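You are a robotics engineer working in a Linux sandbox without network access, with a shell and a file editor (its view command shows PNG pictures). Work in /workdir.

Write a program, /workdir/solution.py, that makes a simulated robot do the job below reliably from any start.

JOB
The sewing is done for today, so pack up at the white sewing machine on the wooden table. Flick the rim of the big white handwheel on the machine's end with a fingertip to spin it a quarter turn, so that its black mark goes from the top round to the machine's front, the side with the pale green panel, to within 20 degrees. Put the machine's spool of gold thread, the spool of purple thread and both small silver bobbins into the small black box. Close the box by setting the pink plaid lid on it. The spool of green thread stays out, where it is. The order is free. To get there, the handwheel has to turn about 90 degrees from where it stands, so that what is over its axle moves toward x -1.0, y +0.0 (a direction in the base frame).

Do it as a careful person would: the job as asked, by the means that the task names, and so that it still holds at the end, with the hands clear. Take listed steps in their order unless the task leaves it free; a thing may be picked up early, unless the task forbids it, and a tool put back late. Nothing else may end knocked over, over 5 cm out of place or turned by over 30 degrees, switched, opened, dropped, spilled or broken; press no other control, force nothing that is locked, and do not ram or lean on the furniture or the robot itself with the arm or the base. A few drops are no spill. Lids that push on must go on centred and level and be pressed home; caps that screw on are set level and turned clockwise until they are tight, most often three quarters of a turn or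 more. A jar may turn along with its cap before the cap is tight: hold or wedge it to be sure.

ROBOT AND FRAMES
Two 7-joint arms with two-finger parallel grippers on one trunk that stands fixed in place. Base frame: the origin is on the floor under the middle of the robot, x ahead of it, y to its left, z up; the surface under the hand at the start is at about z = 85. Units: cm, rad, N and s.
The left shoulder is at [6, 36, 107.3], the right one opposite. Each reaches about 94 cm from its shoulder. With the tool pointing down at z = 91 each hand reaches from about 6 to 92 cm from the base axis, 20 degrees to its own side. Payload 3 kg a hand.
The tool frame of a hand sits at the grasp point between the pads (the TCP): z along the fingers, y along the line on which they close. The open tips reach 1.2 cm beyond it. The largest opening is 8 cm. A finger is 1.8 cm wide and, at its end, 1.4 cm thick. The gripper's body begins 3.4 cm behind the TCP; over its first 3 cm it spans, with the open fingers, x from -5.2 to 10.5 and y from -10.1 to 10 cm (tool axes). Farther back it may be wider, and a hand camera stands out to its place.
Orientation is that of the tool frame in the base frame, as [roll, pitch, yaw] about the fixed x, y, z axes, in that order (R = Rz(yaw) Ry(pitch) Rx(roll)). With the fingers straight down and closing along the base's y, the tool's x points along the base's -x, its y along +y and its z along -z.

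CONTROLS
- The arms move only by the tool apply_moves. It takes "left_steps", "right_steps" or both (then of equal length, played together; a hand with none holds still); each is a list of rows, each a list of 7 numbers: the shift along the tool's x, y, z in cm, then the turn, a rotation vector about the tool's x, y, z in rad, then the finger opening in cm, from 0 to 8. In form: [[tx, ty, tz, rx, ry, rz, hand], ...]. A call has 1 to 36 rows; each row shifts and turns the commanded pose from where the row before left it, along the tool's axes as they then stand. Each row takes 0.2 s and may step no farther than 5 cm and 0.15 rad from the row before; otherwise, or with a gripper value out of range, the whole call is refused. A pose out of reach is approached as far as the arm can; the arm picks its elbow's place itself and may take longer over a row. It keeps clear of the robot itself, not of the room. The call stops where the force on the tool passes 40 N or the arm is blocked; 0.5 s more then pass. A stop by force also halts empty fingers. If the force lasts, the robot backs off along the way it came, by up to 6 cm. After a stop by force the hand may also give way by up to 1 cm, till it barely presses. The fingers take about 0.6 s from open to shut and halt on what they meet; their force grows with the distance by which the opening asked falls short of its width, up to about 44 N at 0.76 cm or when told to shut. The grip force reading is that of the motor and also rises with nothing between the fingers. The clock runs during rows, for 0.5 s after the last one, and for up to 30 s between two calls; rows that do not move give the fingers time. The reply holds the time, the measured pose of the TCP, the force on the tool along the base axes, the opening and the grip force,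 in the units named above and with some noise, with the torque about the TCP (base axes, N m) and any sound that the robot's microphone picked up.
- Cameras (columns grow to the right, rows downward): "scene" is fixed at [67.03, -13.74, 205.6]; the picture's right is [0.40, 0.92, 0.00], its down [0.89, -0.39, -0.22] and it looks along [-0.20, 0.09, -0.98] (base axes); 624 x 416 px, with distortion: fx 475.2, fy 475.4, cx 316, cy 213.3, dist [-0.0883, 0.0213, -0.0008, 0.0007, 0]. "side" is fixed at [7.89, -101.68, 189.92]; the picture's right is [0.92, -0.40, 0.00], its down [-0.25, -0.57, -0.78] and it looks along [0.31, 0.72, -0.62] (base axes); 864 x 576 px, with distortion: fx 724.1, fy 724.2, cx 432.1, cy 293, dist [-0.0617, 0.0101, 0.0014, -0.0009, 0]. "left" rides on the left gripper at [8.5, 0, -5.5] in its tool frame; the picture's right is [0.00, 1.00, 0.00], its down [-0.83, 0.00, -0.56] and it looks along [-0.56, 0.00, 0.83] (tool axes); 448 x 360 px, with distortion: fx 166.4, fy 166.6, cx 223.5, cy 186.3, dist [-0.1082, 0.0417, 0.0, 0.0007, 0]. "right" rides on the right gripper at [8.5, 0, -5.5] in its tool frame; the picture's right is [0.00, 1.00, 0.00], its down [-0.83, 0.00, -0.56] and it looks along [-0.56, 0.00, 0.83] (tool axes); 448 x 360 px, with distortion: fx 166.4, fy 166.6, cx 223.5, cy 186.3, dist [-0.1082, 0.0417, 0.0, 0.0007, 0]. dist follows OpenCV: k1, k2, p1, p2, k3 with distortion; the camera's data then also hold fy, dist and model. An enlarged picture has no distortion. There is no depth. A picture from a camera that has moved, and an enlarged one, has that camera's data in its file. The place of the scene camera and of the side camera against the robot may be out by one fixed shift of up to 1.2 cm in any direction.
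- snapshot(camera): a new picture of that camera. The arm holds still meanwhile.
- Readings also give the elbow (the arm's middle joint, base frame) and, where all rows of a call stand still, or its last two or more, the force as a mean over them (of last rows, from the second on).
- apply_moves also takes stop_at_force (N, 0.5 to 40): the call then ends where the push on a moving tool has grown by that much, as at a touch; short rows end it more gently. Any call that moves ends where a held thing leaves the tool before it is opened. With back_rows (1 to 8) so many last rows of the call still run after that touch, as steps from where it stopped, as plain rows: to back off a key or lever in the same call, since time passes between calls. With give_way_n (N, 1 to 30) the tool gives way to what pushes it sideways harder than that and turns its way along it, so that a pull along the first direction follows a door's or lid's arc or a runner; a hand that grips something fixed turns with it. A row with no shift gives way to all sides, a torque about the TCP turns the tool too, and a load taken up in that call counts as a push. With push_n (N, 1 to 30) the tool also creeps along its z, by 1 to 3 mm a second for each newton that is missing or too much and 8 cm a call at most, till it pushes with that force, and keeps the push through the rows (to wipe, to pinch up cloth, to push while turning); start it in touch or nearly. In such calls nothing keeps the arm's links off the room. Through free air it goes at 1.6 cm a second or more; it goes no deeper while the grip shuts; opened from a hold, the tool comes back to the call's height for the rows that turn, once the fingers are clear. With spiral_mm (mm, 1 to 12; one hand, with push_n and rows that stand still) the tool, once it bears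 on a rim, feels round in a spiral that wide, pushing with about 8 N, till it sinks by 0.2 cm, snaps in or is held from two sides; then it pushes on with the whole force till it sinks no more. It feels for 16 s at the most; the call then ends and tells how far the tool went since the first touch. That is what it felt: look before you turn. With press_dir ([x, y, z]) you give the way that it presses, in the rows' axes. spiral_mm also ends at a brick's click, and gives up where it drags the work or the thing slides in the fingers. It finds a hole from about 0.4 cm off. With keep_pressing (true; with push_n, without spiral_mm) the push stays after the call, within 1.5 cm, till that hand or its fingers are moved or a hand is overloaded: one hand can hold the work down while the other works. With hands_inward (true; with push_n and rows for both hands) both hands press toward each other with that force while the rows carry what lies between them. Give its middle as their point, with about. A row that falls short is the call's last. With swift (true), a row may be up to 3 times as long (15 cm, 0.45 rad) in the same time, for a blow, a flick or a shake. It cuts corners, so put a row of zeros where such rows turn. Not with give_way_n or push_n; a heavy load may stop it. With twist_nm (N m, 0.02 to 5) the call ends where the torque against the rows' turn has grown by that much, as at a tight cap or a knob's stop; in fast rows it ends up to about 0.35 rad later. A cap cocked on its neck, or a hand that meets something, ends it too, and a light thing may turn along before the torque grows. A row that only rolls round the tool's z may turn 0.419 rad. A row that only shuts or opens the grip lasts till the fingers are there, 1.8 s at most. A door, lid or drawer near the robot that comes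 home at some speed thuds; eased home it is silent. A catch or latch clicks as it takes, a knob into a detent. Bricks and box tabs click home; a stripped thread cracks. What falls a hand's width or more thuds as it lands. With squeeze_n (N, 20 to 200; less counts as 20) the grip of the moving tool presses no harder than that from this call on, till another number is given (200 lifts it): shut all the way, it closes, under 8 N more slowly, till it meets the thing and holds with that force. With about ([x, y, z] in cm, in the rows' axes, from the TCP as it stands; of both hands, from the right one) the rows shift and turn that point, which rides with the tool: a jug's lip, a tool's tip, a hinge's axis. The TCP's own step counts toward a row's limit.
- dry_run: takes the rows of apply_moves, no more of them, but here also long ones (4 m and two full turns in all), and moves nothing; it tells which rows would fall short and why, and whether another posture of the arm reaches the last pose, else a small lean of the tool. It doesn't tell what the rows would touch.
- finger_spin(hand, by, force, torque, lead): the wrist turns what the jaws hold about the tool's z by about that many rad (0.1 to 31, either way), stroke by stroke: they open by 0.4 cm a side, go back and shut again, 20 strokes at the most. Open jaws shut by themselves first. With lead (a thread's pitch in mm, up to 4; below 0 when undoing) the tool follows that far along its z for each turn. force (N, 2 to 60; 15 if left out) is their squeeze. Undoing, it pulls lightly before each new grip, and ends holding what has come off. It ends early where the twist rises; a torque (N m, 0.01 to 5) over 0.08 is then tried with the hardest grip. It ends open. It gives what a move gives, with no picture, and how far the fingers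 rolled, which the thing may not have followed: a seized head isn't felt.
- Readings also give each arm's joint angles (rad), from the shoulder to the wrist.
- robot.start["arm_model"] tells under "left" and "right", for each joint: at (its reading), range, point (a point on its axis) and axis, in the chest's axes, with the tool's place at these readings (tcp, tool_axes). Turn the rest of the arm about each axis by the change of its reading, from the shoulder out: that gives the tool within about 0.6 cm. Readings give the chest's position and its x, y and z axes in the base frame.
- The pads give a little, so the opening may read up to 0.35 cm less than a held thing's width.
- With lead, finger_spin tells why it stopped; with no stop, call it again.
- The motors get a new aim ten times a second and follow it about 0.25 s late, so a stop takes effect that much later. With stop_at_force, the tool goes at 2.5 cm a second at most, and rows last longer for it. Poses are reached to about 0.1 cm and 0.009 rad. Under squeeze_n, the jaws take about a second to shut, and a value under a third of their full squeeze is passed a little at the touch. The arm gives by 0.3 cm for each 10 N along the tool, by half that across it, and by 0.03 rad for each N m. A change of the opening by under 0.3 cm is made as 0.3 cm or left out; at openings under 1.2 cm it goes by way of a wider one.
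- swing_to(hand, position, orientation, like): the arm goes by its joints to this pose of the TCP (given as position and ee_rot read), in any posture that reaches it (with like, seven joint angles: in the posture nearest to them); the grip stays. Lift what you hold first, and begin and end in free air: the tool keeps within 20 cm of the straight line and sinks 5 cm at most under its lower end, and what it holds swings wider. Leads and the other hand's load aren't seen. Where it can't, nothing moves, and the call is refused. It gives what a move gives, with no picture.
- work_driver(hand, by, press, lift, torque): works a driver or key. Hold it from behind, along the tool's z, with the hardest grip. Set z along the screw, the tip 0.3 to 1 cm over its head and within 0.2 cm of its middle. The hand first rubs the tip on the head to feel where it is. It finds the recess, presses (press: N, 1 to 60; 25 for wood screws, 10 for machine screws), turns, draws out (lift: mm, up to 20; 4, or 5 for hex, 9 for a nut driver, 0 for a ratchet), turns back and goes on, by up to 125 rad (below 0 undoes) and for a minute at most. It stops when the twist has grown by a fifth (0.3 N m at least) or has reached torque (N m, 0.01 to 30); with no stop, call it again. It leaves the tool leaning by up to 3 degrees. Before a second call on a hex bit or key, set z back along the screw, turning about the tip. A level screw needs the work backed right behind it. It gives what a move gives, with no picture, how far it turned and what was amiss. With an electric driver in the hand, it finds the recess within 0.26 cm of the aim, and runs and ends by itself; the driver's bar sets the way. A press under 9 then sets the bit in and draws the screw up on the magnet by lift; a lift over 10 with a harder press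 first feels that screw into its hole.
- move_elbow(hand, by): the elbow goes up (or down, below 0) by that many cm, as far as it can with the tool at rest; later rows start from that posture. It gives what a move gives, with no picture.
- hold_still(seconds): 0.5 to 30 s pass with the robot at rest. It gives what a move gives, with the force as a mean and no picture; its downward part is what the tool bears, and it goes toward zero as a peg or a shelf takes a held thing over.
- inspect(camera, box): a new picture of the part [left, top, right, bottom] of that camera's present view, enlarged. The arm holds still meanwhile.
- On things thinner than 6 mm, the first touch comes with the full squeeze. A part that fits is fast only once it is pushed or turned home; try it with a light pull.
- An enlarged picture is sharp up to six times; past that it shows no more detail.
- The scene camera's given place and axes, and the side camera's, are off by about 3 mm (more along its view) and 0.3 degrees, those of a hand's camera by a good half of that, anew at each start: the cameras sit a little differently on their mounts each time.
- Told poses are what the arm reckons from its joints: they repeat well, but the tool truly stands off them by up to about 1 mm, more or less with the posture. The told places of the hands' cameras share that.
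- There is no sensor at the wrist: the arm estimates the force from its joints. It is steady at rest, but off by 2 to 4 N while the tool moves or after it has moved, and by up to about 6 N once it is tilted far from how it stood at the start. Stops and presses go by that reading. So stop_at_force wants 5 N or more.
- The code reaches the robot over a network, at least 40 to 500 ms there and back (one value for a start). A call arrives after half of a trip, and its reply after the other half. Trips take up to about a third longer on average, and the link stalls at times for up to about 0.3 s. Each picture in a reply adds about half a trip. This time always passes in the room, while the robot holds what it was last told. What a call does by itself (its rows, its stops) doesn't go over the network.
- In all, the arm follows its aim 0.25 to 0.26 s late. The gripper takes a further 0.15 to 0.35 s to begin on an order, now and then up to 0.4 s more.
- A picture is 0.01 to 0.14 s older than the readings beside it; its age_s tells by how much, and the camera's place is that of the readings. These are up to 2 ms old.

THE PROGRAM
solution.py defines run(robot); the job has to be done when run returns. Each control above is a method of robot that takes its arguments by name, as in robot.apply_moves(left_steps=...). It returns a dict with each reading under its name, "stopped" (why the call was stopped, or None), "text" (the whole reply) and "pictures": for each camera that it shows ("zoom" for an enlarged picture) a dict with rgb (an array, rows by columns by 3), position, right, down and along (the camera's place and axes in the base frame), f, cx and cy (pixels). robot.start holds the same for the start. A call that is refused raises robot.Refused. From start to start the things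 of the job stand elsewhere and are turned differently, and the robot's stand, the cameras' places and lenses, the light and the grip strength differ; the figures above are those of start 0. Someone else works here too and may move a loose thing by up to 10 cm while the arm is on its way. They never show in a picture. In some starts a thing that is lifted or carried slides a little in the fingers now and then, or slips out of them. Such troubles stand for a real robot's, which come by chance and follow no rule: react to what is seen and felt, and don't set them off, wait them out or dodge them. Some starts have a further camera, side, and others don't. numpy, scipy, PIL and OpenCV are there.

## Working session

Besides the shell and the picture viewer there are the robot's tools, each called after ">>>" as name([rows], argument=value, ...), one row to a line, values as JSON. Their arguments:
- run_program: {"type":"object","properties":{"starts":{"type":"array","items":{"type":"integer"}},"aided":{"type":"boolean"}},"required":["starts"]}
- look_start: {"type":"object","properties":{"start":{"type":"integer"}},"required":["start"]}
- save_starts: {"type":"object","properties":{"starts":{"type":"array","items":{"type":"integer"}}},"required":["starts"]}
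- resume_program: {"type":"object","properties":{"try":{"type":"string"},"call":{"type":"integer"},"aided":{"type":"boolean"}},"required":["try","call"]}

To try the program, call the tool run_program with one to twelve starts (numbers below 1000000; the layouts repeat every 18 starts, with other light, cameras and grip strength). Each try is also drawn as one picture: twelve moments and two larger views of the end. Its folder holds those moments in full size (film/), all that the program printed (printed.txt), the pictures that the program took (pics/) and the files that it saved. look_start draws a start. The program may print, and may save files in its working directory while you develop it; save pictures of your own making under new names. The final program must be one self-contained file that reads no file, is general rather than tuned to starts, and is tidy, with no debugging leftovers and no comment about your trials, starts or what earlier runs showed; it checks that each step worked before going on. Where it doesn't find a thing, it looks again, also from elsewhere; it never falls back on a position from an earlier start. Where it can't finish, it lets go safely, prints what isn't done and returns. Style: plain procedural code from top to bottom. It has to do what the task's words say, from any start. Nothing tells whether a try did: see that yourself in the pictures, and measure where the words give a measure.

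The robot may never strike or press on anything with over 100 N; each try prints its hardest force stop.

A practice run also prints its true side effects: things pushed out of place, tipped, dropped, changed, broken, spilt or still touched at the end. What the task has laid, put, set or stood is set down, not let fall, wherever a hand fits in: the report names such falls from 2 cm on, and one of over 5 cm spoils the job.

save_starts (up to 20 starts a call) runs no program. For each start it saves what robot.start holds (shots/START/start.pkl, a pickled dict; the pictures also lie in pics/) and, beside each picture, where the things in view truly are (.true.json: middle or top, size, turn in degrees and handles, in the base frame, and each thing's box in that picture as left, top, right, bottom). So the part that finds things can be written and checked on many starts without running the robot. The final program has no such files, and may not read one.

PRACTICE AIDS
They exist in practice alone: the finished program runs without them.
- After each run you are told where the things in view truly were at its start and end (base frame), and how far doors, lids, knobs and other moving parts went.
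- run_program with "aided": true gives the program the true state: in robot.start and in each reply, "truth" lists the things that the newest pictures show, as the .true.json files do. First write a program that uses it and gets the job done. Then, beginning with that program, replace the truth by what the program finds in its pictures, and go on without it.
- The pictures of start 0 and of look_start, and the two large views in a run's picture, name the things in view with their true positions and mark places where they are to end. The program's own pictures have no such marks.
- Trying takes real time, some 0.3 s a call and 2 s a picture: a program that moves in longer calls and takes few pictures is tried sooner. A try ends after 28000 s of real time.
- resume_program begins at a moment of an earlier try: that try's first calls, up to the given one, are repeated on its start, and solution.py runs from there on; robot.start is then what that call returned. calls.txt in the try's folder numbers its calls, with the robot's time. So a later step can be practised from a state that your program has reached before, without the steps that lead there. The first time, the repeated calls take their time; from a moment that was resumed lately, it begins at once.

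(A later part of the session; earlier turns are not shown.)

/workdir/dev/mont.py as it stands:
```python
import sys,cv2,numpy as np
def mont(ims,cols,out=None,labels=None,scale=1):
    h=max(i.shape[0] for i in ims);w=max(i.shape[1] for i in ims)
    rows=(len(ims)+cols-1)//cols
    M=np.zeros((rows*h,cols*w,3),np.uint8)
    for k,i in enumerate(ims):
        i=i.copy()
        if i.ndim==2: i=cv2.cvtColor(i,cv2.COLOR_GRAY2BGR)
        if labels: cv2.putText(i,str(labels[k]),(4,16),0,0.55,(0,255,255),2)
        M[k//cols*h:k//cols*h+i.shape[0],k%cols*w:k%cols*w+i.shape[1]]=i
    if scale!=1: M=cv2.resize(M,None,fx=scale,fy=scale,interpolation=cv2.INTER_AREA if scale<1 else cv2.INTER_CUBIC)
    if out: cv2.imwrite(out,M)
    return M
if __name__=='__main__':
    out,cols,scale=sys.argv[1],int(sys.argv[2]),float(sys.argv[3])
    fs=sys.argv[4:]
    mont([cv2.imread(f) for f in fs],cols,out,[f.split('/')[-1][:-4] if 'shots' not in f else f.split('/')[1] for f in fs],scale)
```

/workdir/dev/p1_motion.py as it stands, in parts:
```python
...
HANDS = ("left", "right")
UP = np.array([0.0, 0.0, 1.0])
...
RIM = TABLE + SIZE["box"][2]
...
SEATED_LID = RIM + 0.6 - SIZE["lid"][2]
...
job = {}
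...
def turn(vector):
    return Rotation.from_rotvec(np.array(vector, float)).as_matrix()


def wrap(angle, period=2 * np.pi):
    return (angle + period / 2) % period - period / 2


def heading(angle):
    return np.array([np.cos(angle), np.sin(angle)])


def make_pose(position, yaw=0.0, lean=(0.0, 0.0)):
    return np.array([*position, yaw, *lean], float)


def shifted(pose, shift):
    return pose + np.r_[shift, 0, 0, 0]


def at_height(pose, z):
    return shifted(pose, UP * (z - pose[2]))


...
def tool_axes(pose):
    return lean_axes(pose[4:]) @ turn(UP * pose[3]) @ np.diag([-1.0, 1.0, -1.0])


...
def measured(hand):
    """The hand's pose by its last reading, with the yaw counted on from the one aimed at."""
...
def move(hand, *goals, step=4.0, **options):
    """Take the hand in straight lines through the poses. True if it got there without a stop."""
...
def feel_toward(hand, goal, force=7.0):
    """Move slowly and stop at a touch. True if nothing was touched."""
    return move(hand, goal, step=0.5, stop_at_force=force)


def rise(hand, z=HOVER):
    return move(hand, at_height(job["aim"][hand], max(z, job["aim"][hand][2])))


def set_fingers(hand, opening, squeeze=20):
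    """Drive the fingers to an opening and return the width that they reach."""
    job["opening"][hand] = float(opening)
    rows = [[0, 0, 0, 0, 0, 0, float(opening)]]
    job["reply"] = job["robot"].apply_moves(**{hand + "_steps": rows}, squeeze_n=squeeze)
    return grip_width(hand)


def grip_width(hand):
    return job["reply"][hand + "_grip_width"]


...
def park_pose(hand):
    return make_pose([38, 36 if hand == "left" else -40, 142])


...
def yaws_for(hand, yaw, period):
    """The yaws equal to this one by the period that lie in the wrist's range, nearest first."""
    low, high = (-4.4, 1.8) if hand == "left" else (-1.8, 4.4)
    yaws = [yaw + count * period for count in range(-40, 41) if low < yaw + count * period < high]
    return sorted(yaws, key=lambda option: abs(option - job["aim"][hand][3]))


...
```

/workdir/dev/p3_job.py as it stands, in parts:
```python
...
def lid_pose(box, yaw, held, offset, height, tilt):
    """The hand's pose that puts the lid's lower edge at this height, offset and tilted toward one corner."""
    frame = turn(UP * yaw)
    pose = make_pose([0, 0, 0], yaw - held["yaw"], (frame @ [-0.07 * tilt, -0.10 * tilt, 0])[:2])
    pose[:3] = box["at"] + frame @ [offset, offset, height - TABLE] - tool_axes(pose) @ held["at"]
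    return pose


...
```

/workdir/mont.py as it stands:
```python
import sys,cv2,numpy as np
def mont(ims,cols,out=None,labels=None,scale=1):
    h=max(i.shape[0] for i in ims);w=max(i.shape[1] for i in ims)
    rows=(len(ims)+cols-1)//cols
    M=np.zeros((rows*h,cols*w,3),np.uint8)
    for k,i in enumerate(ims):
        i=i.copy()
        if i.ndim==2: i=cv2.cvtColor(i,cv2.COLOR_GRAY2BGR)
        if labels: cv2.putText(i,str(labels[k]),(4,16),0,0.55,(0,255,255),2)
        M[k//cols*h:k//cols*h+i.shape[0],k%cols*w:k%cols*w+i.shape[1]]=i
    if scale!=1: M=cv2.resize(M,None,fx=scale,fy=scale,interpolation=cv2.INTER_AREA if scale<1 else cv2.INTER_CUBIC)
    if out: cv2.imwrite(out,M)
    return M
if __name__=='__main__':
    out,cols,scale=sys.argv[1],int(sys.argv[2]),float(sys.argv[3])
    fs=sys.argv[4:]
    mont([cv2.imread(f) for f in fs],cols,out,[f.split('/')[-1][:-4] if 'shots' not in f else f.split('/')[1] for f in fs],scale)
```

>>> run_program(starts=[2,10,6,17], aided=true)

```text
start 2: the program ran to its end; ended at 315 s after 190 calls; force stops 0; side effects: pin box lid was dropped, not set down; picture: runs/014_start2/film.png
truly, at the start (base frame, cm): handwheel middle [79.0, 1.9, 109.0], turned to -0.0 degrees (shut 0.0, open 360.0); bobbin middle [65.1, 6.5, 85.6], turned -62.0 degrees; black pin box middle [32.8, -3.1, 87.6], turned 178.0 degrees; bobbin middle [37.7, 24.6, 85.6], turned -3.0 degrees; gold topstitching thread middle [81.5, 10.0, 116.6], turned -90.0 degrees; thread spool middle [31.1, -16.7, 87.1], turned 19.0 degrees; plaid box lid middle [38.5, 7.5, 86.2], turned -81.0 degrees; stitch dial middle [68.5, 11.7, 107.2], turned to -40.0 degrees (shut -40.0, open 40.0)
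truly, at the end (base frame, cm): handwheel middle [79.0, 1.9, 109.0], turned to 92.0 degrees (shut 0.0, open 360.0); bobbin middle [30.0, -4.2, 86.0], turned 26.0 degrees; black pin box middle [33.0, -3.1, 87.6], turned 178.0 degrees; bobbin middle [30.1, -1.8, 86.0], turned -101.0 degrees; gold topstitching thread middle [32.3, -4.4, 87.5], turned -2.0 degrees; thread spool middle [34.0, -2.1, 87.5], turned 16.0 degrees; plaid box lid middle [38.4, 7.7, 86.2], turned -21.0 degrees
truly, parts that move: handwheel turns from 0 (shut) to 360 (open) degrees: -0 at the start, -0 to 111.2 on the way, 92 at the end; stitch dial turns from -40 (shut) to 40 (open) degrees: -40 at the start, -40 to -40 on the way, -40 at the end; presser foot lever turns from 0 (shut) to 45 (open) degrees: 0 at the start, 0 to 0 on the way, 0 at the end; iron heat dial turns from 0 (shut) to 270 (open) degrees: 0 at the start, 0 to 0 on the way, 0 at the end; sewing machine power key slides from 0 (shut) to 2 (open) mm: -0 at the start, -0 to -0 on the way, -0 at the end
   SEARCH t 3.5
WHEEL -0.0 depth 0.32
WHEEL 111.2 depth 0.32
WHEEL 92.0 depth 0.32
   gripped yaw 0.0 lean 0.42 l bobbin rel [-0.   0.   1.1] tilt 0 w 1.94 z 86.6 t 109.4  
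   gripped yaw -3.1 lean 0.55 l gold rel [-0.9  0.   1.3] tilt 0 w 2.56 z 118.1 t 228.3  
   over l lid rel [-4.6 10.7  6.3] tilt 180 w 6.55 z 93.8 t 302.1  
   hook l lid rel [-4.4 10.7  5.4] tilt 180 w 6.55 z 92.9 t 303.3  
   pull l lid rel [-5.2 11.4  5.2] tilt 180 w 6.55 z 92.8 t 304.7  
   level l lid rel [-5.  11.1  5.9] tilt 180 w 6.55 z 92.1 t 305.9  
   seat l lid rel [-5.  11.1  4.7] tilt 180 w 6.55 z 91.0 t 307.1  
LID [ 5.4 10.8  1.2] 180 err [ 0.25 -0.2   0.01]
DONE {'bobbin': True, 'gold': True, 'purple': True, 'lid': np.False_} [('bobbin', [3.0, 1.2, 0.4], 0), ('bobbin', [2.9, -1.2, 0.4], 0), ('spool', [0.7, 1.3, 0.4], 0), ('spool', [-1.0, -1.0, 0.4], 0)]

start 10: the program ran to its end; ended at 300 s after 204 calls; force stops 0; side effects: none; picture: runs/014_start10/film.png
truly, at the start (base frame, cm): handwheel middle [74.0, 6.9, 109.0], turned to -0.0 degrees (shut 0.0, open 360.0); bobbin middle [61.0, 19.0, 85.6], turned -158.0 degrees; black pin box middle [42.0, -4.6, 87.6], turned 167.0 degrees; bobbin middle [56.9, 30.8, 85.6], turned 137.0 degrees; gold topstitching thread middle [76.5, 15.0, 116.6], turned -90.0 degrees; thread spool middle [28.6, -25.0, 87.1], turned -98.0 degrees; plaid box lid middle [40.0, 21.1, 86.2], turned 172.0 degrees; stitch dial middle [63.5, 16.7, 107.2], turned to -40.0 degrees (shut -40.0, open 40.0)
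truly, at the end (base frame, cm): handwheel middle [74.0, 6.9, 109.0], turned to 84.5 degrees (shut 0.0, open 360.0); bobbin middle [39.7, -4.6, 86.0], turned -77.0 degrees; black pin box middle [42.7, -4.2, 87.6], turned 166.0 degrees; bobbin middle [40.1, -2.2, 86.0], turned 13.0 degrees; gold topstitching thread middle [42.4, -2.7, 87.5], turned -149.0 degrees; thread spool middle [43.2, -5.4, 87.5], turned -96.0 degrees; plaid box lid middle [42.7, -4.2, 89.6], turned 166.0 degrees
truly, parts that move: handwheel turns from 0 (shut) to 360 (open) degrees: -0 at the start, -0 to 84.5 on the way, 84.5 at the end; stitch dial turns from -40 (shut) to 40 (open) degrees: -40 at the start, -40 to -40 on the way, -40 at the end; presser foot lever turns from 0 (shut) to 45 (open) degrees: 0 at the start, 0 to 0 on the way, 0 at the end; iron heat dial turns from 0 (shut) to 270 (open) degrees: 0 at the start, 0 to 0 on the way, 0 at the end; feed dog slides from 0 (shut) to 5 (open) mm: 2.5 at the start, 2.5 to 2.5 on the way, 2.5 at the end; presser foot slides from 0 (shut) to 10 (open) mm: 0 at the start, 0 to 0 on the way, 0 at the end; sewing machine power key slides from 0 (shut) to 2 (open) mm: -0 at the start, -0 to -0 on the way, -0 at the end
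   SEARCH t 3.7
WHEEL -0.0 depth -0.07
WHEEL 68.7 depth -0.07
WHEEL 68.7 depth -0.07
WHEEL 71.3 depth 0.08
WHEEL 84.5 depth 0.23
   MOVED bobbin [61. 19. 85.] [52.7 21.9 85. ] tilt 0 yaw -158.0 -156.0 t 119.9
   set aside l bobbin rel [-0.   0.1  0.8] tilt 0 w 1.92 z 86.4 t 136.7 stopped in row 6 (left hand): the force on the tool changed by as much 
   gripped yaw -0.8 lean 0.30 l gold rel [0.5 0.1 1.6] tilt 1 w 2.49 z 118.3 t 208.9  
   down l gold rel [ 0.  -0.   2.2] tilt 0 w 2.46 z 89.7 t 238.3 stopped in row 13 (left hand): the force on the tool changed by as muc 
   spot purple [-1.   1.2  0.  89.6] margin 0.2
   gripped yaw -3.3 lean 0.00 l lid rel [ 0.  -0.   1.1] tilt 0 w 6.12 z 87.3 t 276.5 stopped in row 1 (left hand): the held thing left the tool; the comman 
   over l lid rel [-0.1 -0.1  2.3] tilt 7 w 6.66 z 93.6 t 284.0  on box [0.34 0.29 6.4 ] boxtilt 0 dyaw 0
   hook l lid rel [-0.1 -0.1  2. ] tilt 8 w 6.6 z 93.6 t 285.1 stopped in row 2 (left hand): the force on the tool changed by as much on box [0.34 0.29 6.6 ] boxtilt 0 dyaw 0
   pull l lid rel [-0.2 -0.1  1.9] tilt 6 w 6.63 z 92.7 t 286.7  on box [-0.02  0.1   5.8 ] boxtilt 0 dyaw 0
   level l lid rel [-0.2 -0.   1.9] tilt 2 w 6.6 z 92.0 t 288.1  on box [0.  0.  5.1] boxtilt 0 dyaw 0
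   seat l lid rel [-0.1 -0.1  1.8] tilt 1 w 6.63 z 91.4 t 289.3 stopped in row 3 (left hand): the force on the tool changed by as much on box [-0.1  -0.02  4.6 ] boxtilt 0 dyaw 0
LID [0.5 0.4 4.6] 0 err [-0.24  0.13  0.01]
DONE {'bobbin': True, 'gold': True, 'purple': True, 'lid': np.True_} [('bobbin', [2.7, 1.1, 0.4], 0), ('bobbin', [2.9, -1.3, 0.4], 0), ('spool', [0.6, -1.4, 0.4], 0), ('spool', [-0.8, 1.2, 0.4], 0)]

start 6: the program ran to its end; ended at 290 s after 172 calls; force stops 1, the hardest at 40 N; side effects: none; picture: runs/014_start6/film.png
truly, at the start (base frame, cm): handwheel middle [74.0, 16.9, 109.0], turned to -0.0 degrees (shut 0.0, open 360.0); bobbin middle [43.5, 31.7, 85.6], turned 113.0 degrees; black pin box middle [34.1, 12.9, 87.6], turned 45.0 degrees; bobbin middle [51.2, 21.5, 85.6], turned -21.0 degrees; gold topstitching thread middle [76.5, 25.0, 116.6], turned -90.0 degrees; thread spool middle [41.7, -23.0, 87.1], turned 63.0 degrees; plaid box lid middle [32.3, 30.3, 86.2], turned -44.0 degrees; stitch dial middle [63.5, 26.7, 107.2], turned to -40.0 degrees (shut -40.0, open 40.0)
truly, at the end (base frame, cm): handwheel middle [74.0, 16.9, 109.0], turned to 83.8 degrees (shut 0.0, open 360.0); bobbin middle [33.2, 10.3, 86.0], turned 72.0 degrees; black pin box middle [34.5, 13.3, 87.6], turned 45.0 degrees; bobbin middle [31.3, 12.1, 86.0], turned -40.0 degrees; gold topstitching thread middle [35.0, 12.0, 87.5], turned -90.0 degrees; thread spool middle [34.2, 14.7, 87.5], turned 64.0 degrees; plaid box lid middle [32.3, 30.3, 86.2], turned -44.0 degrees; stitch dial middle [63.5, 26.7, 107.2], turned to -40.0 degrees (shut -40.0, open 40.0)
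truly, parts that move: handwheel turns from 0 (shut) to 360 (open) degrees: -0 at the start, -0 to 83.8 on the way, 83.8 at the end; stitch dial turns from -40 (shut) to 40 (open) degrees: -40 at the start, -40 to -40 on the way, -40 at the end; presser foot lever turns from 0 (shut) to 45 (open) degrees: 0 at the start, 0 to 0 on the way, 0 at the end; iron heat dial turns from 0 (shut) to 270 (open) degrees: 0 at the start, 0 to 0 on the way, 0 at the end; sewing machine power key slides from 0 (shut) to 2 (open) mm: -0 at the start, -0 to -0 on the way, -0 at the end
   SEARCH t 4.7
WHEEL -0.0 depth 0.23
WHEEL 44.1 depth 0.23
WHEEL 83.8 depth 0.23
   gripped yaw -0.8 lean 0.20 l gold rel [0.4 0.1 1.8] tilt 0 w 2.48 z 118.4 t 165.5  
   set aside l gold rel [0.3 0.1 1.8] tilt 0 w 2.48 z 88.9 t 174.8 stopped in row 5 (left hand): the force on the tool changed by as much 
DONE {'bobbin': True, 'gold': True, 'purple': True, 'lid': False} [('bobbin', [-3.0, -1.2, 0.4], 0), ('bobbin', [-3.1, 1.4, 0.4], 0), ('spool', [-0.6, -1.3, 0.4], 0), ('spool', [0.8, 1.2, 0.4], 0)]

start 17: the program ran to its end; ended at 359 s after 246 calls; force stops 0; side effects: pin box lid was dropped, not set down; picture: runs/014_start17/film.png
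truly, at the start (base frame, cm): handwheel middle [69.0, 1.9, 109.0], turned to -0.0 degrees (shut 0.0, open 360.0); bobbin middle [52.9, 28.4, 85.6], turned -53.0 degrees; black pin box middle [35.7, -5.9, 87.6], turned 2.0 degrees; bobbin middle [39.8, 27.7, 85.6], turned 49.0 degrees; gold topstitching thread middle [71.5, 10.0, 116.6], turned -90.0 degrees; thread spool middle [27.1, -33.8, 87.1], turned -33.0 degrees; plaid box lid middle [28.6, 17.9, 86.2], turned 128.0 degrees; stitch dial middle [58.5, 11.7, 107.2], turned to -40.0 degrees (shut -40.0, open 40.0)
truly, at the end (base frame, cm): handwheel middle [69.0, 1.9, 109.0], turned to 93.4 degrees (shut 0.0, open 360.0); bobbin middle [38.9, -4.4, 86.0], turned -133.0 degrees; black pin box middle [35.8, -5.7, 87.6], turned 2.0 degrees; bobbin middle [38.9, -6.7, 86.0], turned -43.0 degrees; gold topstitching thread middle [36.6, -4.4, 87.5], turned -134.0 degrees; thread spool middle [35.1, -6.6, 87.5], turned -41.0 degrees; plaid box lid middle [41.0, 5.0, 86.2], turned 159.0 degrees
truly, parts that move: handwheel turns from 0 (shut) to 360 (open) degrees: -0 at the start, -0 to 93.4 on the way, 93.4 at the end; stitch dial turns from -40 (shut) to 40 (open) degrees: -40 at the start, -40 to -40 on the way, -40 at the end; presser foot lever turns from 0 (shut) to 45 (open) degrees: 0 at the start, 0 to 0 on the way, 0 at the end; start and stop key slides from 0 (shut) to 2 (open) mm: -0 at the start, -0 to -0 on the way, -0 at the end; iron heat dial turns from 0 (shut) to 270 (open) degrees: 0 at the start, 0 to 0 on the way, 0 at the end; presser foot slides from 0 (shut) to 10 (open) mm: 0 at the start, 0 to 0 on the way, 0 at the end; feed dog slides from 0 (shut) to 5 (open) mm: 2.5 at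 the start, 2.5 to 2.5 on the way, 2.5 at the end; sewing machine power key slides from 0 (shut) to 2 (open) mm: -0 at the start, -0 to -0 on the way, -0 at the end
   SEARCH t 4.0
WHEEL -0.0 depth 0.19
WHEEL 93.4 depth 0.19
   gripped yaw 0.0 lean 0.20 l bobbin rel [-0.   0.1  1.1] tilt 1 w 1.92 z 86.7 t 108.1  
   set aside l bobbin rel [-0.1  0.1  1.1] tilt 0 w 1.92 z 86.6 t 116.7 stopped in row 5 (left hand): the force on the tool changed by as much 
   gripped yaw -0.8 lean 0.20 l gold rel [0.4 0.  1.8] tilt 1 w 2.48 z 118.4 t 180.6  
   gripped yaw 2.2 lean 0.00 r lid rel [-0.   0.1  1.1] tilt 0 w 5.42 z 87.3 t 263.3 stopped in row 1 (right hand): the held thing left the tool; the comma 
   lifted r lid rel [ 0.1  0.7 12.8] tilt 0 w 6.17 z 99.0 t 266.2  
   take failed r lid rel [ 0.1  0.7 12.8] tilt 0 w 6.17 z 99.0 t 266.2  
   SEARCH t 268.6
   found [('box', [35.8, -5.9, 85.0], 0), ('lid', [28.1, 17.3, 85.0], 0)]
   MOVED lid [28.1 17.3 85. ] [28.   8.9 85. ] tilt 0 yaw 128.0 143.0 t 291.6
   gripped yaw 2.5 lean 0.00 r lid rel [-0.   0.   1.2] tilt 0 w 6.04 z 87.4 t 301.5 stopped in row 1 (right hand): the held thing left the tool; the comma 
   SEARCH t 309.5
   found [('box', [35.8, -5.9, 85.0], 0), ('lid', [29.9, 3.5, 85.0], 0)]
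   gripped yaw -0.2 lean 0.00 r lid rel [-0.1  0.   1.1] tilt 0 w 5.42 z 87.3 t 336.8 stopped in row 1 (right hand): the held thing left the tool; the comma 
   over r lid rel [-5.6 10.9  6.2] tilt 180 w 6.57 z 93.8 t 345.6  
   hook r lid rel [-5.5 10.9  5.2] tilt 180 w 6.57 z 92.8 t 346.8  
   pull r lid rel [-6.1 11.5  5.1] tilt 180 w 6.57 z 92.8 t 348.3  
   level r lid rel [-6.  11.2  6. ] tilt 180 w 6.57 z 92.2 t 349.8  
   seat r lid rel [-6.  11.2  5.2] tilt 180 w 6.54 z 91.4 t 351.2 stopped in row 3 (right hand): the force on the tool changed by as muc 
LID [ 5.2 10.9  1.2] 180 err [ 0.09  0.2  -0.01]
DONE {'bobbin': True, 'gold': True, 'purple': True, 'lid': np.False_} [('bobbin', [3.0, 1.2, 0.4], 0), ('bobbin', [3.1, -1.2, 0.4], 0), ('spool', [0.7, 1.2, 0.4], 0), ('spool', [-0.7, -1.1, 0.4], 0)]
```

```bash
cd /workdir && cat > dev/e7.py <<'EOF'

def run(robot):
    s=robot.start
    job.update(robot=robot,reply=s,arm_model=s['arm_model'],chest=np.array(s['chest position']),things=[],aim={h:np.zeros(6) for h in HANDS},opening={h:8.0 for h in HANDS},lens={})
    for h in HANDS: job['aim'][h]=measured(h)
    h='right'; move('left',park_pose('left'))
    def lid(): return [t for t in job['reply']['truth'] if 'lid' in t['name']][0]
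    def st(tag):
        r=job['reply']; t=lid(); p=measured(h); print('  ',tag,'t',r['time'],'w',r[h+'_grip_width'],'f',r[h+'_finger_force'],'rel',(tool_axes(p).T@(t['centre']-p[:3])).round(1),t['tilt'],t['size'],(r['stopped'] or '')[:60])
    def fing(ops,**kw):
        job['opening'][h]=ops[-1]; job['reply']=robot.apply_moves(right_steps=[[0,0,0,0,0,0,o] for o in ops],**kw); st('fing %s'%ops)
        job['reply']=robot.hold_still(seconds=0.5); st('   hold')
    L=[t for t in s['truth'] if 'lid' in t['name']][0]
    for ops,kw in (([6.2],{}),([6.6],{}),([7.2,7.2,7.2,6.8,6.8,6.8,6.4,6.4,6.4],{}),([6.2],dict(squeeze_n=20)),([6.6],dict(squeeze_n=20)),([6.2],dict(squeeze_n=200))):
        print(ops,kw)
        g=make_pose([*L['centre'][:2],87.3],yaws_for(h,np.radians(L['yaw']),np.pi)[0])
        move(h,at_height(g,100),at_height(g,91)); move(h,g); fing(ops,**kw)
        move(h,at_height(g,88.0)); st('up')
        if ops[-1]<6.5: fing([6.6])
        move(h,g); fing([8]); move(h,at_height(g,95)); L=lid()
EOF
cat dev/p1_motion.py dev/e7.py > solution.py
```

```text
(no output)
```

>>> run_program(starts=[17], aided=true)

```text
start 17: the program ran to its end; ended at 82 s after 63 calls; force stops 0; side effects: none; picture: runs/015_start17/film.png
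truly, at the start (base frame, cm): handwheel middle [69.0, 1.9, 109.0], turned to -0.0 degrees (shut 0.0, open 360.0); bobbin middle [52.9, 28.4, 85.6], turned -53.0 degrees; black pin box middle [35.7, -5.9, 87.6], turned 2.0 degrees; bobbin middle [39.8, 27.7, 85.6], turned 49.0 degrees; gold topstitching thread middle [71.5, 10.0, 116.6], turned -90.0 degrees; thread spool middle [27.1, -33.8, 87.1], turned -33.0 degrees; plaid box lid middle [28.6, 17.9, 86.2], turned 128.0 degrees; stitch dial middle [58.5, 11.7, 107.2], turned to -40.0 degrees (shut -40.0, open 40.0)
truly, at the end (base frame, cm): handwheel middle [69.0, 1.9, 109.0], turned to -0.0 degrees (shut 0.0, open 360.0); bobbin middle [52.9, 28.4, 85.6], turned -53.0 degrees; black pin box middle [35.7, -5.9, 87.6], turned 2.0 degrees; bobbin middle [39.8, 27.7, 85.6], turned 49.0 degrees; gold topstitching thread middle [71.5, 10.0, 116.6], turned -90.0 degrees; thread spool middle [27.1, -33.8, 87.1], turned -33.0 degrees; plaid box lid middle [28.2, 17.6, 86.2], turned 128.0 degrees; denim offcut middle [43.0, 36.0, 85.1], its own corners [[35.6, 41.5, 85.1], [36.4, 29.5, 85.1], [50.4, 30.5, 85.1], [49.6, 42.5, 85.1]], 100% lying open; stitch dial middle [58.5, 11.7, 107.2], turned to -40.0 degrees (shut -40.0, open 40.0); presser foot lever middle [62.0, 29.9, 103.2], turned to 0.0 degrees (shut 0.0, open 45.0); sewing machine middle [67.9, 22.4, 102.2], turned -90.0 degrees; presser foot middle [66.8, 35.5, 97.7], slid to 0.0 (shut 0.0, open 1.0)
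truly, parts that move: handwheel turns from 0 (shut) to 360 (open) degrees: -0 at the start, -0 to -0 on the way, -0 at the end; stitch dial turns from -40 (shut) to 40 (open) degrees: -40 at the start, -40 to -40 on the way, -40 at the end; presser foot lever turns from 0 (shut) to 45 (open) degrees: 0 at the start, 0 to 0 on the way, 0 at the end; presser foot slides from 0 (shut) to 10 (open) mm: 0 at the start, 0 to 0 on the way, 0 at the end
6, 6.8, 2.4] 
[6.6] {}
   fing [6.6] t 21.8 w 6.63 f 2.3 rel [-0.  -0.1  1.1] 0 [9.6, 6.8, 2.4] 
      hold t 23.0 w 6.67 f 2.5 rel [-0.  -0.1  1.1] 0 [9.6, 6.8, 2.4] 
   up t 23.9 w 6.7 f 4.3 rel [ 0.  -0.1  1.2] 0 [9.6, 6.8, 2.4] 
   fing [8] t 26.1 w 7.97 f 0.0 rel [-0.1 -0.1  1. ] 0 [9.6, 6.8, 2.4] 
      hold t 27.4 w 7.97 f 0.1 rel [-0.1 -0.1  1. ] 0 [9.6, 6.8, 2.4] 
[7.2, 7.2, 7.2, 6.8, 6.8, 6.8, 6.4, 6.4, 6.4] {}
   fing [7.2, 7.2, 7.2, 6.8, 6.8, 6.8, 6.4, 6.4, 6.4] t 34.8 w 6.63 f 4.3 rel [ 0.  -0.1  1.1] 0 [9.6, 6.8, 2.4] 
      hold t 36.1 w 6.35 f 4.5 rel [ 0.  -0.1  1.1] 0 [9.6, 6.8, 2.4] 
   up t 37.0 w 6.35 f 3.9 rel [ 0.  -0.1  1.1] 0 [9.6, 6.8, 2.4] 
   fing [6.6] t 38.6 w 6.54 f 4.5 rel [ 0.  -0.1  1.8] 0 [9.6, 6.8, 2.4] 
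      hold t 39.8 w 6.6 f 3.7 rel [ 0.  -0.1  1.8] 0 [9.6, 6.8, 2.4] 
   fing [8] t 42.0 w 8.0 f 0.0 rel [ 0.1 -0.1  1.1] 0 [9.6, 6.8, 2.4] 
      hold t 43.3 w 8.0 f 0.0 rel [ 0.1 -0.1  1.1] 0 [9.6, 6.8, 2.4] 
[6.2] {'squeeze_n': 20}
   fing [6.2] t 48.7 w 6.04 f 4.4 rel [ 0.1 -0.1  1.1] 0 [9.6, 6.8, 2.4] stopped in row 1 (right hand): the held thing left the tool;
      hold t 49.9 w 6.04 f 4.4 rel [ 0.1 -0.1  1.1] 0 [9.6, 6.8, 2.4] 
   up t 50.8 w 6.11 f 5.4 rel [ 0.  -0.1  1.2] 0 [9.6, 6.8, 2.4] 
   fing [6.6] t 52.0 w 6.63 f 1.5 rel [ 0.  -0.1  1.8] 0 [9.6, 6.8, 2.4] 
      hold t 53.2 w 6.67 f 2.7 rel [ 0.  -0.1  1.8] 0 [9.6, 6.8, 2.4] 
   fing [8] t 55.3 w 8.0 f 0.1 rel [-0.  -0.1  1.1] 0 [9.6, 6.8, 2.4] 
      hold t 56.5 w 8.0 f 0.0 rel [-0.  -0.2  1.1] 0 [9.6, 6.8, 2.4] 
[6.6] {'squeeze_n': 20}
   fing [6.6] t 62.5 w 6.63 f 4.3 rel [ 0.  -0.1  1.1] 0 [9.6, 6.8, 2.4] 
      hold t 63.7 w 6.63 f 4.2 rel [ 0.  -0.1  1.1] 0 [9.6, 6.8, 2.4] 
   up t 64.6 w 6.63 f 4.2 rel [ 0.  -0.1  1.1] 0 [9.6, 6.8, 2.4] 
   fing [8] t 66.8 w 8.0 f 0.1 rel [ 0.  -0.1  1.1] 0 [9.6, 6.8, 2.4] 
      hold t 68.0 w 8.0 f 0.0 rel [ 0.  -0.1  1.1] 0 [9.6, 6.8, 2.4] 
[6.2] {'squeeze_n': 200}
   fing [6.2] t 73.3 w 6.08 f 2.2 rel [ 0.1 -0.1  1.1] 0 [9.6, 6.8, 2.4] stopped in row 1 (right hand): the held thing left the tool;
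      hold t 74.5 w 6.04 f 2.5 rel [ 0.1 -0.1  1.1] 0 [9.6, 6.8, 2.4] 
   up t 75.4 w 6.04 f 2.2 rel [ 0.1 -0.1  1.1] 0 [9.6, 6.8, 2.4] 
   fing [6.6] t 76.5 w 6.63 f 2.7 rel [ 0.1 -0.1  1.8] 0 [9.6, 6.8, 2.4] 
      hold t 77.8 w 6.63 f 2.8 rel [ 0.1 -0.1  1.8] 0 [9.6, 6.8, 2.4] 
   fing [8] t 80.0 w 8.0 f 0.1 rel [ 0.1 -0.1  1.1] 0 [9.6, 6.8, 2.4] 
      hold t 81.2 w 8.0 f 0.1 rel [ 0.1 -0.1  1.1] 0 [9.6, 6.8, 2.4]
```

```bash
cd /workdir && head -22 runs/015_start17/printed.txt
```

```text
[6.2] {}
   fing [6.2] t 8.7 w 6.08 f 2.6 rel [-0.1 -0.1  1.3] 0 [9.6, 6.8, 2.4] stopped in row 1 (right hand): the held thing left the tool;
      hold t 10.0 w 6.08 f 2.1 rel [-0.1 -0.1  1.3] 0 [9.6, 6.8, 2.4] 
   up t 10.9 w 6.08 f 2.1 rel [-0.  -0.1  1.3] 0 [9.6, 6.8, 2.4] 
   fing [6.6] t 12.0 w 6.63 f 1.4 rel [-0.  -0.1  1.9] 0 [9.6, 6.8, 2.4] 
      hold t 13.2 w 6.63 f 1.4 rel [-0.1 -0.1  1.9] 0 [9.6, 6.8, 2.4] 
   fing [8] t 15.4 w 7.97 f 0.0 rel [-0.  -0.1  1.2] 0 [9.6, 6.8, 2.4] 
      hold t 16.7 w 7.97 f 0.0 rel [-0.  -0.1  1.2] 0 [9.6, 6.8, 2.4] 
[6.6] {}
   fing [6.6] t 21.8 w 6.63 f 2.3 rel [-0.  -0.1  1.1] 0 [9.6, 6.8, 2.4] 
      hold t 23.0 w 6.67 f 2.5 rel [-0.  -0.1  1.1] 0 [9.6, 6.8, 2.4] 
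   up t 23.9 w 6.7 f 4.3 rel [ 0.  -0.1  1.2] 0 [9.6, 6.8, 2.4] 
   fing [8] t 26.1 w 7.97 f 0.0 rel [-0.1 -0.1  1. ] 0 [9.6, 6.8, 2.4] 
      hold t 27.4 w 7.97 f 0.1 rel [-0.1 -0.1  1. ] 0 [9.6, 6.8, 2.4] 
[7.2, 7.2, 7.2, 6.8, 6.8, 6.8, 6.4, 6.4, 6.4] {}
   fing [7.2, 7.2, 7.2, 6.8, 6.8, 6.8, 6.4, 6.4, 6.4] t 34.8 w 6.63 f 4.3 rel [ 0.  -0.1  1.1] 0 [9.6, 6.8, 2.4] 
      hold t 36.1 w 6.35 f 4.5 rel [ 0.  -0.1  1.1] 0 [9.6, 6.8, 2.4] 
   up t 37.0 w 6.35 f 3.9 rel [ 0.  -0.1  1.1] 0 [9.6, 6.8, 2.4] 
   fing [6.6] t 38.6 w 6.54 f 4.5 rel [ 0.  -0.1  1.8] 0 [9.6, 6.8, 2.4] 
      hold t 39.8 w 6.6 f 3.7 rel [ 0.  -0.1  1.8] 0 [9.6, 6.8, 2.4] 
   fing [8] t 42.0 w 8.0 f 0.0 rel [ 0.1 -0.1  1.1] 0 [9.6, 6.8, 2.4] 
      hold t 43.3 w 8.0 f 0.0 rel [ 0.1 -0.1  1.1] 0 [9.6, 6.8, 2.4] 
```

```bash
cd /workdir && cat > dev/e8.py <<'EOF'

def run(robot):
    s=robot.start
    job.update(robot=robot,reply=s,arm_model=s['arm_model'],chest=np.array(s['chest position']),things=[],aim={h:np.zeros(6) for h in HANDS},opening={h:8.0 for h in HANDS},lens={})
    for h in HANDS: job['aim'][h]=measured(h)
    h='left'; move('right',park_pose('right')); rng=np.random.default_rng(int(s['left_position'][0]*100))
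    def get(n): 
        c=[t for t in job['reply']['truth'] if n in t['name']]
        if not c: c=[t for t in robot.snapshot(camera=h)['truth'] if n in t['name']]
        return c[0]
    def st(tag):
        r=job['reply']; t=get('lid'); b=get('black'); p=measured(h); out.append('%s %s/%d%s'%(tag,((np.array(t['centre'])-b['centre']-UP*2)@turn(UP*p[3])).round(1),t['tilt'],'S' if r['stopped'] else ''))
    L=get('lid'); home=np.array(L['centre']); hy=yaws_for(h,np.radians(L['yaw']),np.pi)[0]
    for k,op in enumerate((6.5,6.5,6.5,6.45,6.45,6.55,6.55,6.5)):
        out=[]
        g=make_pose([*L['centre'][:2],L['centre'][2]+1.1],yaws_for(h,np.radians(L['yaw']),np.pi)[0])
        move(h,at_height(g,max(97,job['aim'][h][2])),shifted(g,UP*4)); L=get('lid')
        g=make_pose([*L['centre'][:2],L['centre'][2]+1.1],yaws_for(h,np.radians(L['yaw']),np.pi)[0]); move(h,shifted(g,UP*4),g)
        if k:
            set_fingers(h,7.1); set_fingers(h,6.65); move(h,at_height(g,94)); g=make_pose(home+UP*1.15,hy); move(h,at_height(g,95),g); set_fingers(h,8); L=get('lid')
            if np.linalg.norm(home-L['centre'])>1 or L['tilt']>5: print('return failed',L); return
            move(h,shifted(g,UP*3)); g=make_pose([*L['centre'][:2],87.3],yaws_for(h,np.radians(L['yaw']),np.pi)[0]); move(h,g)
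        set_fingers(h,7.0); set_fingers(h,op); w=grip_width(h); sp=job['reply']['stopped']; move(h,at_height(g,99))
        B=get('black'); box=dict(at=np.array([*B['centre'][:2],85]),yaw=np.radians(B['yaw'])); yaw=yaws_for(h,box['yaw'],np.pi)[0]
        move(h,make_pose([*box['at'][:2],99],yaw)); p=measured(h); L=get('lid')
        e=rng.uniform(-1,1,3)*[0.2,0.2,0.02]
        held=dict(at=tool_axes(p).T@(np.array(L['centre'])-UP*1.2-p[:3])+[e[0],e[1],0],yaw=wrap(np.radians(L['yaw'])-p[3],np.pi)+e[2])
        move(h,lid_pose(box,yaw,held,0.45,RIM+1.2,1)); st('over')
        move(h,lid_pose(box,yaw,held,0.45,RIM+0.1,1),step=0.4)
        move(h,lid_pose(box,yaw,held,-0.35,RIM+0.1,1),step=0.3); st('pull')
        move(h,lid_pose(box,yaw,held,-0.35,RIM-0.6,0),step=0.25); st('lev')
        feel_toward(h,lid_pose(box,yaw,held,-0.35,SEATED_LID,0)); st('seat'); w2=grip_width(h)
        set_fingers(h,8); st('open'); rise(h,96); L=get('lid')
        print(op,w,w2,sp and 'STOP',held['at'].round(1)[2],e.round(2),' '.join(out))
        if L['tilt']>2: return
EOF
cat dev/p1_motion.py dev/p3_job.py dev/e8.py > solution.py
```

```text
(no output)
```

>>> run_program(starts=[0,2,7], aided=true)

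```text
start 0: the program ran to its end; ended at 26 s after 14 calls; force stops 0; side effects: none; picture: runs/016_start0/film.png
truly, at the start (base frame, cm): handwheel middle [79.0, 1.9, 109.0], turned to -0.0 degrees (shut 0.0, open 360.0); bobbin middle [65.6, 31.3, 85.6], turned 40.0 degrees; black pin box middle [35.5, -3.4, 87.6], turned 7.0 degrees; bobbin middle [51.9, 14.0, 85.6], turned 64.0 degrees; gold topstitching thread middle [81.5, 10.0, 116.6], turned -90.0 degrees; thread spool middle [49.5, -40.4, 87.1], turned 118.0 degrees; plaid box lid middle [42.1, 10.9, 86.2], turned 122.0 degrees
truly, at the end (base frame, cm): handwheel middle [79.0, 1.9, 109.0], turned to -0.0 degrees (shut 0.0, open 360.0); bobbin middle [65.6, 31.3, 85.6], turned 40.0 degrees; black pin box middle [35.1, -4.2, 87.6], turned 7.0 degrees; bobbin middle [51.9, 14.0, 85.6], turned 64.0 degrees; gold topstitching thread middle [81.5, 10.0, 116.6], turned -90.0 degrees; thread spool middle [49.5, -40.4, 87.1], turned 118.0 degrees; plaid box lid middle [35.0, -3.2, 90.3], turned -173.0 degrees; thread spool middle [45.0, -30.0, 87.1], turned -90.0 degrees; stitch dial middle [68.5, 11.7, 107.2], turned to -40.0 degrees (shut -40.0, open 40.0); sewing machine power key middle [69.3, 14.5, 92.5], slid to -0.0 (shut 0.0, open 0.2); felt pressing board middle [75.0, -17.0, 85.8], turned -90.0 degrees; linen square middle [75.3, -17.3, 86.7], its own corners [[60.5, -2.8, 86.7], [60.1, -29.0, 87.4], [88.4, -30.5, 86.7], [89.1, -4.4, 87.1]], 100% lying open; denim offcut middle [53.0, 36.0, 85.1], its own corners [[45.6, 41.5, 85.1], [46.4, 29.5, 85.1], [60.4, 30.5, 85.1], [59.6, 42.5, 85.1]], 100% lying open
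truly, parts that move: handwheel turns from 0 (shut) to 360 (open) degrees: -0 at the start, -0 to -0 on the way, -0 at the end; sewing machine power key slides from 0 (shut) to 2 (open) mm: -0 at the start, -0 to -0 on the way, -0 at the end; stitch dial turns from -40 (shut) to 40 (open) degrees: -40 at the start, -40 to -40 on the way, -40 at the end; presser foot lever turns from 0 (shut) to 45 (open) degrees: 0 at the start, 0 to 0 on the way, 0 at the end; presser foot slides from 0 (shut) to 10 (open) mm: 0 at the start, 0 to 0 on the way, 0 at the end
6.5 6.53 6.53 None 2.3 [-0.18 -0.15 -0.01] over [0.4 0.8 3.1]/7 pull [0.  0.2 1.9]/7 lev [-0.1  0.3  1.5]/6 seat [-0.   0.4  1.3]/12S open [0.  1.  0.7]/20

start 2: the program ran to its end; ended at 116 s after 74 calls; force stops 0; side effects: none; picture: runs/016_start2/film.png
truly, at the start (base frame, cm): handwheel middle [79.0, 1.9, 109.0], turned to -0.0 degrees (shut 0.0, open 360.0); bobbin middle [65.1, 6.5, 85.6], turned -62.0 degrees; black pin box middle [32.8, -3.1, 87.6], turned 178.0 degrees; bobbin middle [37.7, 24.6, 85.6], turned -3.0 degrees; gold topstitching thread middle [81.5, 10.0, 116.6], turned -90.0 degrees; thread spool middle [31.1, -16.7, 87.1], turned 19.0 degrees; plaid box lid middle [38.5, 7.5, 86.2], turned -81.0 degrees; stitch dial middle [68.5, 11.7, 107.2], turned to -40.0 degrees (shut -40.0, open 40.0)
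truly, at the end (base frame, cm): handwheel middle [79.0, 1.9, 109.0], turned to -0.0 degrees (shut 0.0, open 360.0); bobbin middle [65.1, 6.5, 85.6], turned -62.0 degrees; black pin box middle [32.5, -4.0, 87.6], turned 178.0 degrees; bobbin middle [37.7, 24.6, 85.6], turned -3.0 degrees; gold topstitching thread middle [81.5, 10.0, 116.6], turned -90.0 degrees; thread spool middle [31.1, -16.7, 87.1], turned 19.0 degrees; plaid box lid middle [32.5, -3.0, 90.3], turned -2.0 degrees; thread spool middle [45.0, -30.0, 87.1], turned -90.0 degrees; stitch dial middle [68.5, 11.7, 107.2], turned to -40.0 degrees (shut -40.0, open 40.0)
truly, parts that move: handwheel turns from 0 (shut) to 360 (open) degrees: -0 at the start, -0 to -0 on the way, -0 at the end; stitch dial turns from -40 (shut) to 40 (open) degrees: -40 at the start, -40 to -40 on the way, -40 at the end; presser foot lever turns from 0 (shut) to 45 (open) degrees: 0 at the start, 0 to 0 on the way, 0 at the end
6.5 5.81 6.53 STOP 14.1 [ 0.2  -0.16  0.01] over [11.6 -3.1 -3.4]/0 pull [11.6 -3.2 -3.4]/0 lev [11.6 -3.2 -3.4]/0 seat [11.6 -3.2 -3.4]/0 open [11.6 -3.2 -3.4]/0
6.5 5.8 6.53 STOP 14.0 [0.09 0.01 0.01] over [11.6 -3.1 -3.4]/0 pull [11.6 -3.1 -3.4]/0 lev [11.6 -3.1 -3.4]/0 seat [11.6 -3.1 -3.4]/0 open [11.6 -3.1 -3.4]/0
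6.5 6.57 6.39 None 2.6 [ 0.02 -0.11  0.01] over [-0.1 -0.   0. ]/0 pull [-0.1 -0.   0. ]/0 lev [-0.1 -0.   0. ]/0 seat [-0.1 -0.   0. ]/0S open [-0.1 -0.   0. ]/0
6.45 6.52 6.46 None 2.4 [0.02 0.08 0.01] over [0.5 0.4 3. ]/7 pull [0.1 0.2 1.8]/7 lev [-0.1  0.3  1.4]/6 seat [-0.   0.5  1.3]/11S open [-0.1  1.   0.7]/20

start 7: the program ran to its end; ended at 59 s after 34 calls; force stops 1, the hardest at 40 N; side effects: none; picture: runs/016_start7/film.png
truly, at the start (base frame, cm): handwheel middle [84.0, 6.9, 109.0], turned to -0.0 degrees (shut 0.0, open 360.0); bobbin middle [54.8, 13.3, 85.6], turned -163.0 degrees; black pin box middle [40.0, -5.6, 87.6], turned -20.0 degrees; bobbin middle [69.5, 34.0, 85.6], turned -39.0 degrees; gold topstitching thread middle [86.5, 15.0, 116.6], turned -90.0 degrees; thread spool middle [52.0, -34.1, 87.1], turned -67.0 degrees; plaid box lid middle [38.8, 11.7, 86.2], turned -116.0 degrees
truly, at the end (base frame, cm): handwheel middle [84.0, 6.9, 109.0], turned to -0.0 degrees (shut 0.0, open 360.0); bobbin middle [54.8, 13.3, 85.6], turned -163.0 degrees; black pin box middle [39.2, -6.7, 87.6], turned -21.0 degrees; bobbin middle [69.5, 34.0, 85.6], turned -39.0 degrees; gold topstitching thread middle [86.5, 15.0, 116.6], turned -90.0 degrees; thread spool middle [52.0, -34.1, 87.1], turned -67.0 degrees; plaid box lid middle [43.0, 3.4, 86.2], turned -21.0 degrees; thread spool middle [50.0, -25.0, 87.1], turned -90.0 degrees; felt pressing board middle [80.0, -12.0, 85.8], turned -90.0 degrees; stitch dial middle [73.5, 16.7, 107.2], turned to -40.0 degrees (shut -40.0, open 40.0); linen square middle [80.3, -12.3, 86.7], its own corners [[65.5, 2.2, 86.7], [65.1, -24.0, 87.4], [93.4, -25.5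, 86.7], [94.1, 0.6, 87.1]], 100% lying open
truly, parts that move: handwheel turns from 0 (shut) to 360 (open) degrees: -0 at the start, -0 to -0 on the way, -0 at the end; stitch dial turns from -40 (shut) to 40 (open) degrees: -40 at the start, -40 to -40 on the way, -40 at the end; presser foot lever turns from 0 (shut) to 45 (open) degrees: 0 at the start, 0 to 0 on the way, 0 at the end
6.5 6.5 6.5 None 14.1 [-0.05  0.04 -0.01] over [-23.6   1.   -3.4]/0 pull [-23.6   1.1  -3.4]/0 lev [-23.6   1.   -3.4]/0 seat [-23.6   1.   -3.4]/0 open [-23.6   1.   -3.4]/0
6.5 6.55 6.53 None 2.4 [-0.09 -0.    0.  ] over [0.5 0.6 2.9]/7 pull [-0.1  0.2  1.7]/6 lev [0.  0.2 1.4]/8 seat [0.1 0.6 1. ]/15S open [0.  0.5 0.8]/14
```

```bash
cd /workdir && cat > dev/e9.py <<'EOF'

def run(robot):
    s=robot.start
    job.update(robot=robot,reply=s,arm_model=s['arm_model'],chest=np.array(s['chest position']),things=[],aim={h:np.zeros(6) for h in HANDS},opening={h:8.0 for h in HANDS},lens={})
    for h in HANDS: job['aim'][h]=measured(h)
    h='left'; move('right',park_pose('right'))
    def lid(): return [t for t in job['reply']['truth'] if 'lid' in t['name']][0]
    def st(tag):
        r=job['reply']; t=lid(); p=measured(h); print('  ',tag,'w',r[h+'_grip_width'],'f',r[h+'_finger_force'],'rel',(tool_axes(p).T@(t['centre']-p[:3])).round(1),t['tilt'],(r['stopped'] or '')[30:60])
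    def pic(): robot.inspect(camera=h,box=[134,100,314,245])
    L=[t for t in s['truth'] if 'lid' in t['name']][0]
    for du,z,ops in ((0,87.3,(6.3,5.5,4.0)),(0,88.25,(6.4,6.0,5.5)),(-3.9,87.3,(6.4,6.0,5.5)),(-4.7,87.3,(6.4,6.0,5.5))):
        print(du,z)
        y=yaws_for(h,np.radians(L['yaw']),np.pi)[0]; g=make_pose([*(L['centre'][:2]+heading(y)*du),z],y)
        move(h,at_height(g,100),at_height(g,91)); move(h,g); set_fingers(h,7.2,200)
        for o in ops:
            set_fingers(h,o,200); job['reply']=robot.hold_still(seconds=0.5); st('fing %s'%o)
            if du==0 and z<88 and o<6: pic()
        if du!=-4.7 and (du or z>88): pic()
        move(h,shifted(g,UP*1)); st('up'); move(h,g)
        set_fingers(h,8,200); st('open')
        if du==0 and z<88: pic(); robot.hold_still(seconds=3); pic()
        move(h,at_height(g,95)); L=lid()
EOF
cat dev/p1_motion.py dev/e9.py > solution.py
```

```text
(no output)
```

>>> run_program(starts=[0], aided=true)

```text
start 0: the program ran to its end; ended at 81 s after 60 calls; force stops 0; side effects: none; picture: runs/017_start0/film.png
truly, at the start (base frame, cm): handwheel middle [79.0, 1.9, 109.0], turned to -0.0 degrees (shut 0.0, open 360.0); bobbin middle [65.6, 31.3, 85.6], turned 40.0 degrees; black pin box middle [35.5, -3.4, 87.6], turned 7.0 degrees; bobbin middle [51.9, 14.0, 85.6], turned 64.0 degrees; gold topstitching thread middle [81.5, 10.0, 116.6], turned -90.0 degrees; thread spool middle [49.5, -40.4, 87.1], turned 118.0 degrees; plaid box lid middle [42.1, 10.9, 86.2], turned 122.0 degrees
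truly, at the end (base frame, cm): handwheel middle [79.0, 1.9, 109.0], turned to -0.0 degrees (shut 0.0, open 360.0); bobbin middle [65.6, 31.3, 85.6], turned 40.0 degrees; black pin box middle [35.5, -3.4, 87.6], turned 7.0 degrees; bobbin middle [51.9, 14.0, 85.6], turned 64.0 degrees; gold topstitching thread middle [81.5, 10.0, 116.6], turned -90.0 degrees; thread spool middle [49.5, -40.4, 87.1], turned 118.0 degrees; plaid box lid middle [42.3, 10.7, 86.2], turned 122.0 degrees; denim offcut middle [53.0, 36.0, 85.1], its own corners [[45.6, 41.5, 85.1], [46.4, 29.5, 85.1], [60.4, 30.5, 85.1], [59.6, 42.5, 85.1]], 100% lying open; sewing machine power key middle [69.3, 14.5, 92.5], slid to -0.0 (shut 0.0, open 0.2); stitch dial middle [68.5, 11.7, 107.2], turned to -40.0 degrees (shut -40.0, open 40.0); presser foot lever middle [72.0, 29.9, 103.2], turned to 0.0 degrees (shut 0.0, open 45.0); sewing machine middle [77.9, 22.4, 102.2], turned -90.0 degrees; presser foot middle [76.8, 35.5, 97.7], slid to 0.0 (shut 0.0, open 1.0)
truly, parts that move: handwheel turns from 0 (shut) to 360 (open) degrees: -0 at the start, -0 to -0 on the way, -0 at the end; sewing machine power key slides from 0 (shut) to 2 (open) mm: -0 at the start, -0 to -0 on the way, -0 at the end; stitch dial turns from -40 (shut) to 40 (open) degrees: -40 at the start, -40 to -40 on the way, -40 at the end; presser foot lever turns from 0 (shut) to 45 (open) degrees: 0 at the start, 0 to 0 on the way, 0 at the end; presser foot slides from 0 (shut) to 10 (open) mm: 0 at the start, 0 to 0 on the way, 0 at the end
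0 87.3
   fing 6.3 w 6.37 f 3.4 rel [ 0.  -0.   1.1] 0 
   fing 5.5 w 5.52 f 4.8 rel [ 0.  -0.   1.2] 0 
   fing 4.0 w 4.38 f 22.4 rel [ 0.  -0.   1.2] 0 
   up w 4.38 f 22.3 rel [ 0.  -0.   1.2] 0 
   open w 7.98 f 0.0 rel [ 0.  -0.   1.1] 0 
0 88.25
   fing 6.4 w 6.4 f 0.9 rel [-0.  -0.   2.1] 0 
   fing 6.0 w 5.95 f 2.3 rel [-0.  -0.   2.1] 0 
   fing 5.5 w 5.47 f 4.4 rel [-0.  -0.   2.1] 0 
   up w 5.47 f 4.5 rel [-0.  -0.   2.1] 0 
   open w 7.97 f 0.1 rel [-0.  -0.   2.1] 0 
-3.9 87.3
   fing 6.4 w 6.43 f 3.2 rel [-3.9  0.   1.2] 0 
   fing 6.0 w 5.92 f 2.7 rel [-3.9  0.   1.2] 0 
   fing 5.5 w 5.52 f 4.7 rel [-4.  -0.   1.2] 0 
   up w 5.52 f 4.8 rel [-4.  -0.   1.2] 0 
   open w 8.0 f 0.2 rel [-4.1  0.   1.1] 0 
-4.7 87.3
   fing 6.4 w 6.46 f 3.1 rel [-4.7  0.   1.1] 0 
   fing 6.0 w 5.9 f 2.1 rel [-4.8  0.   1.2] 0 
   fing 5.5 w 5.52 f 4.4 rel [-4.8  0.   1.2] 0 
   up w 5.5 f 5.0 rel [-4.8 -0.   1.2] 0 
   open w 8.0 f 0.1 rel [-4.8  0.   1.2] 0
```

```bash
cd /workdir && python3 mont.py v/a.png 3 1 $(ls runs/017_start0/pics/*.png | grep -v /000_)
```

```text
(no output)
```

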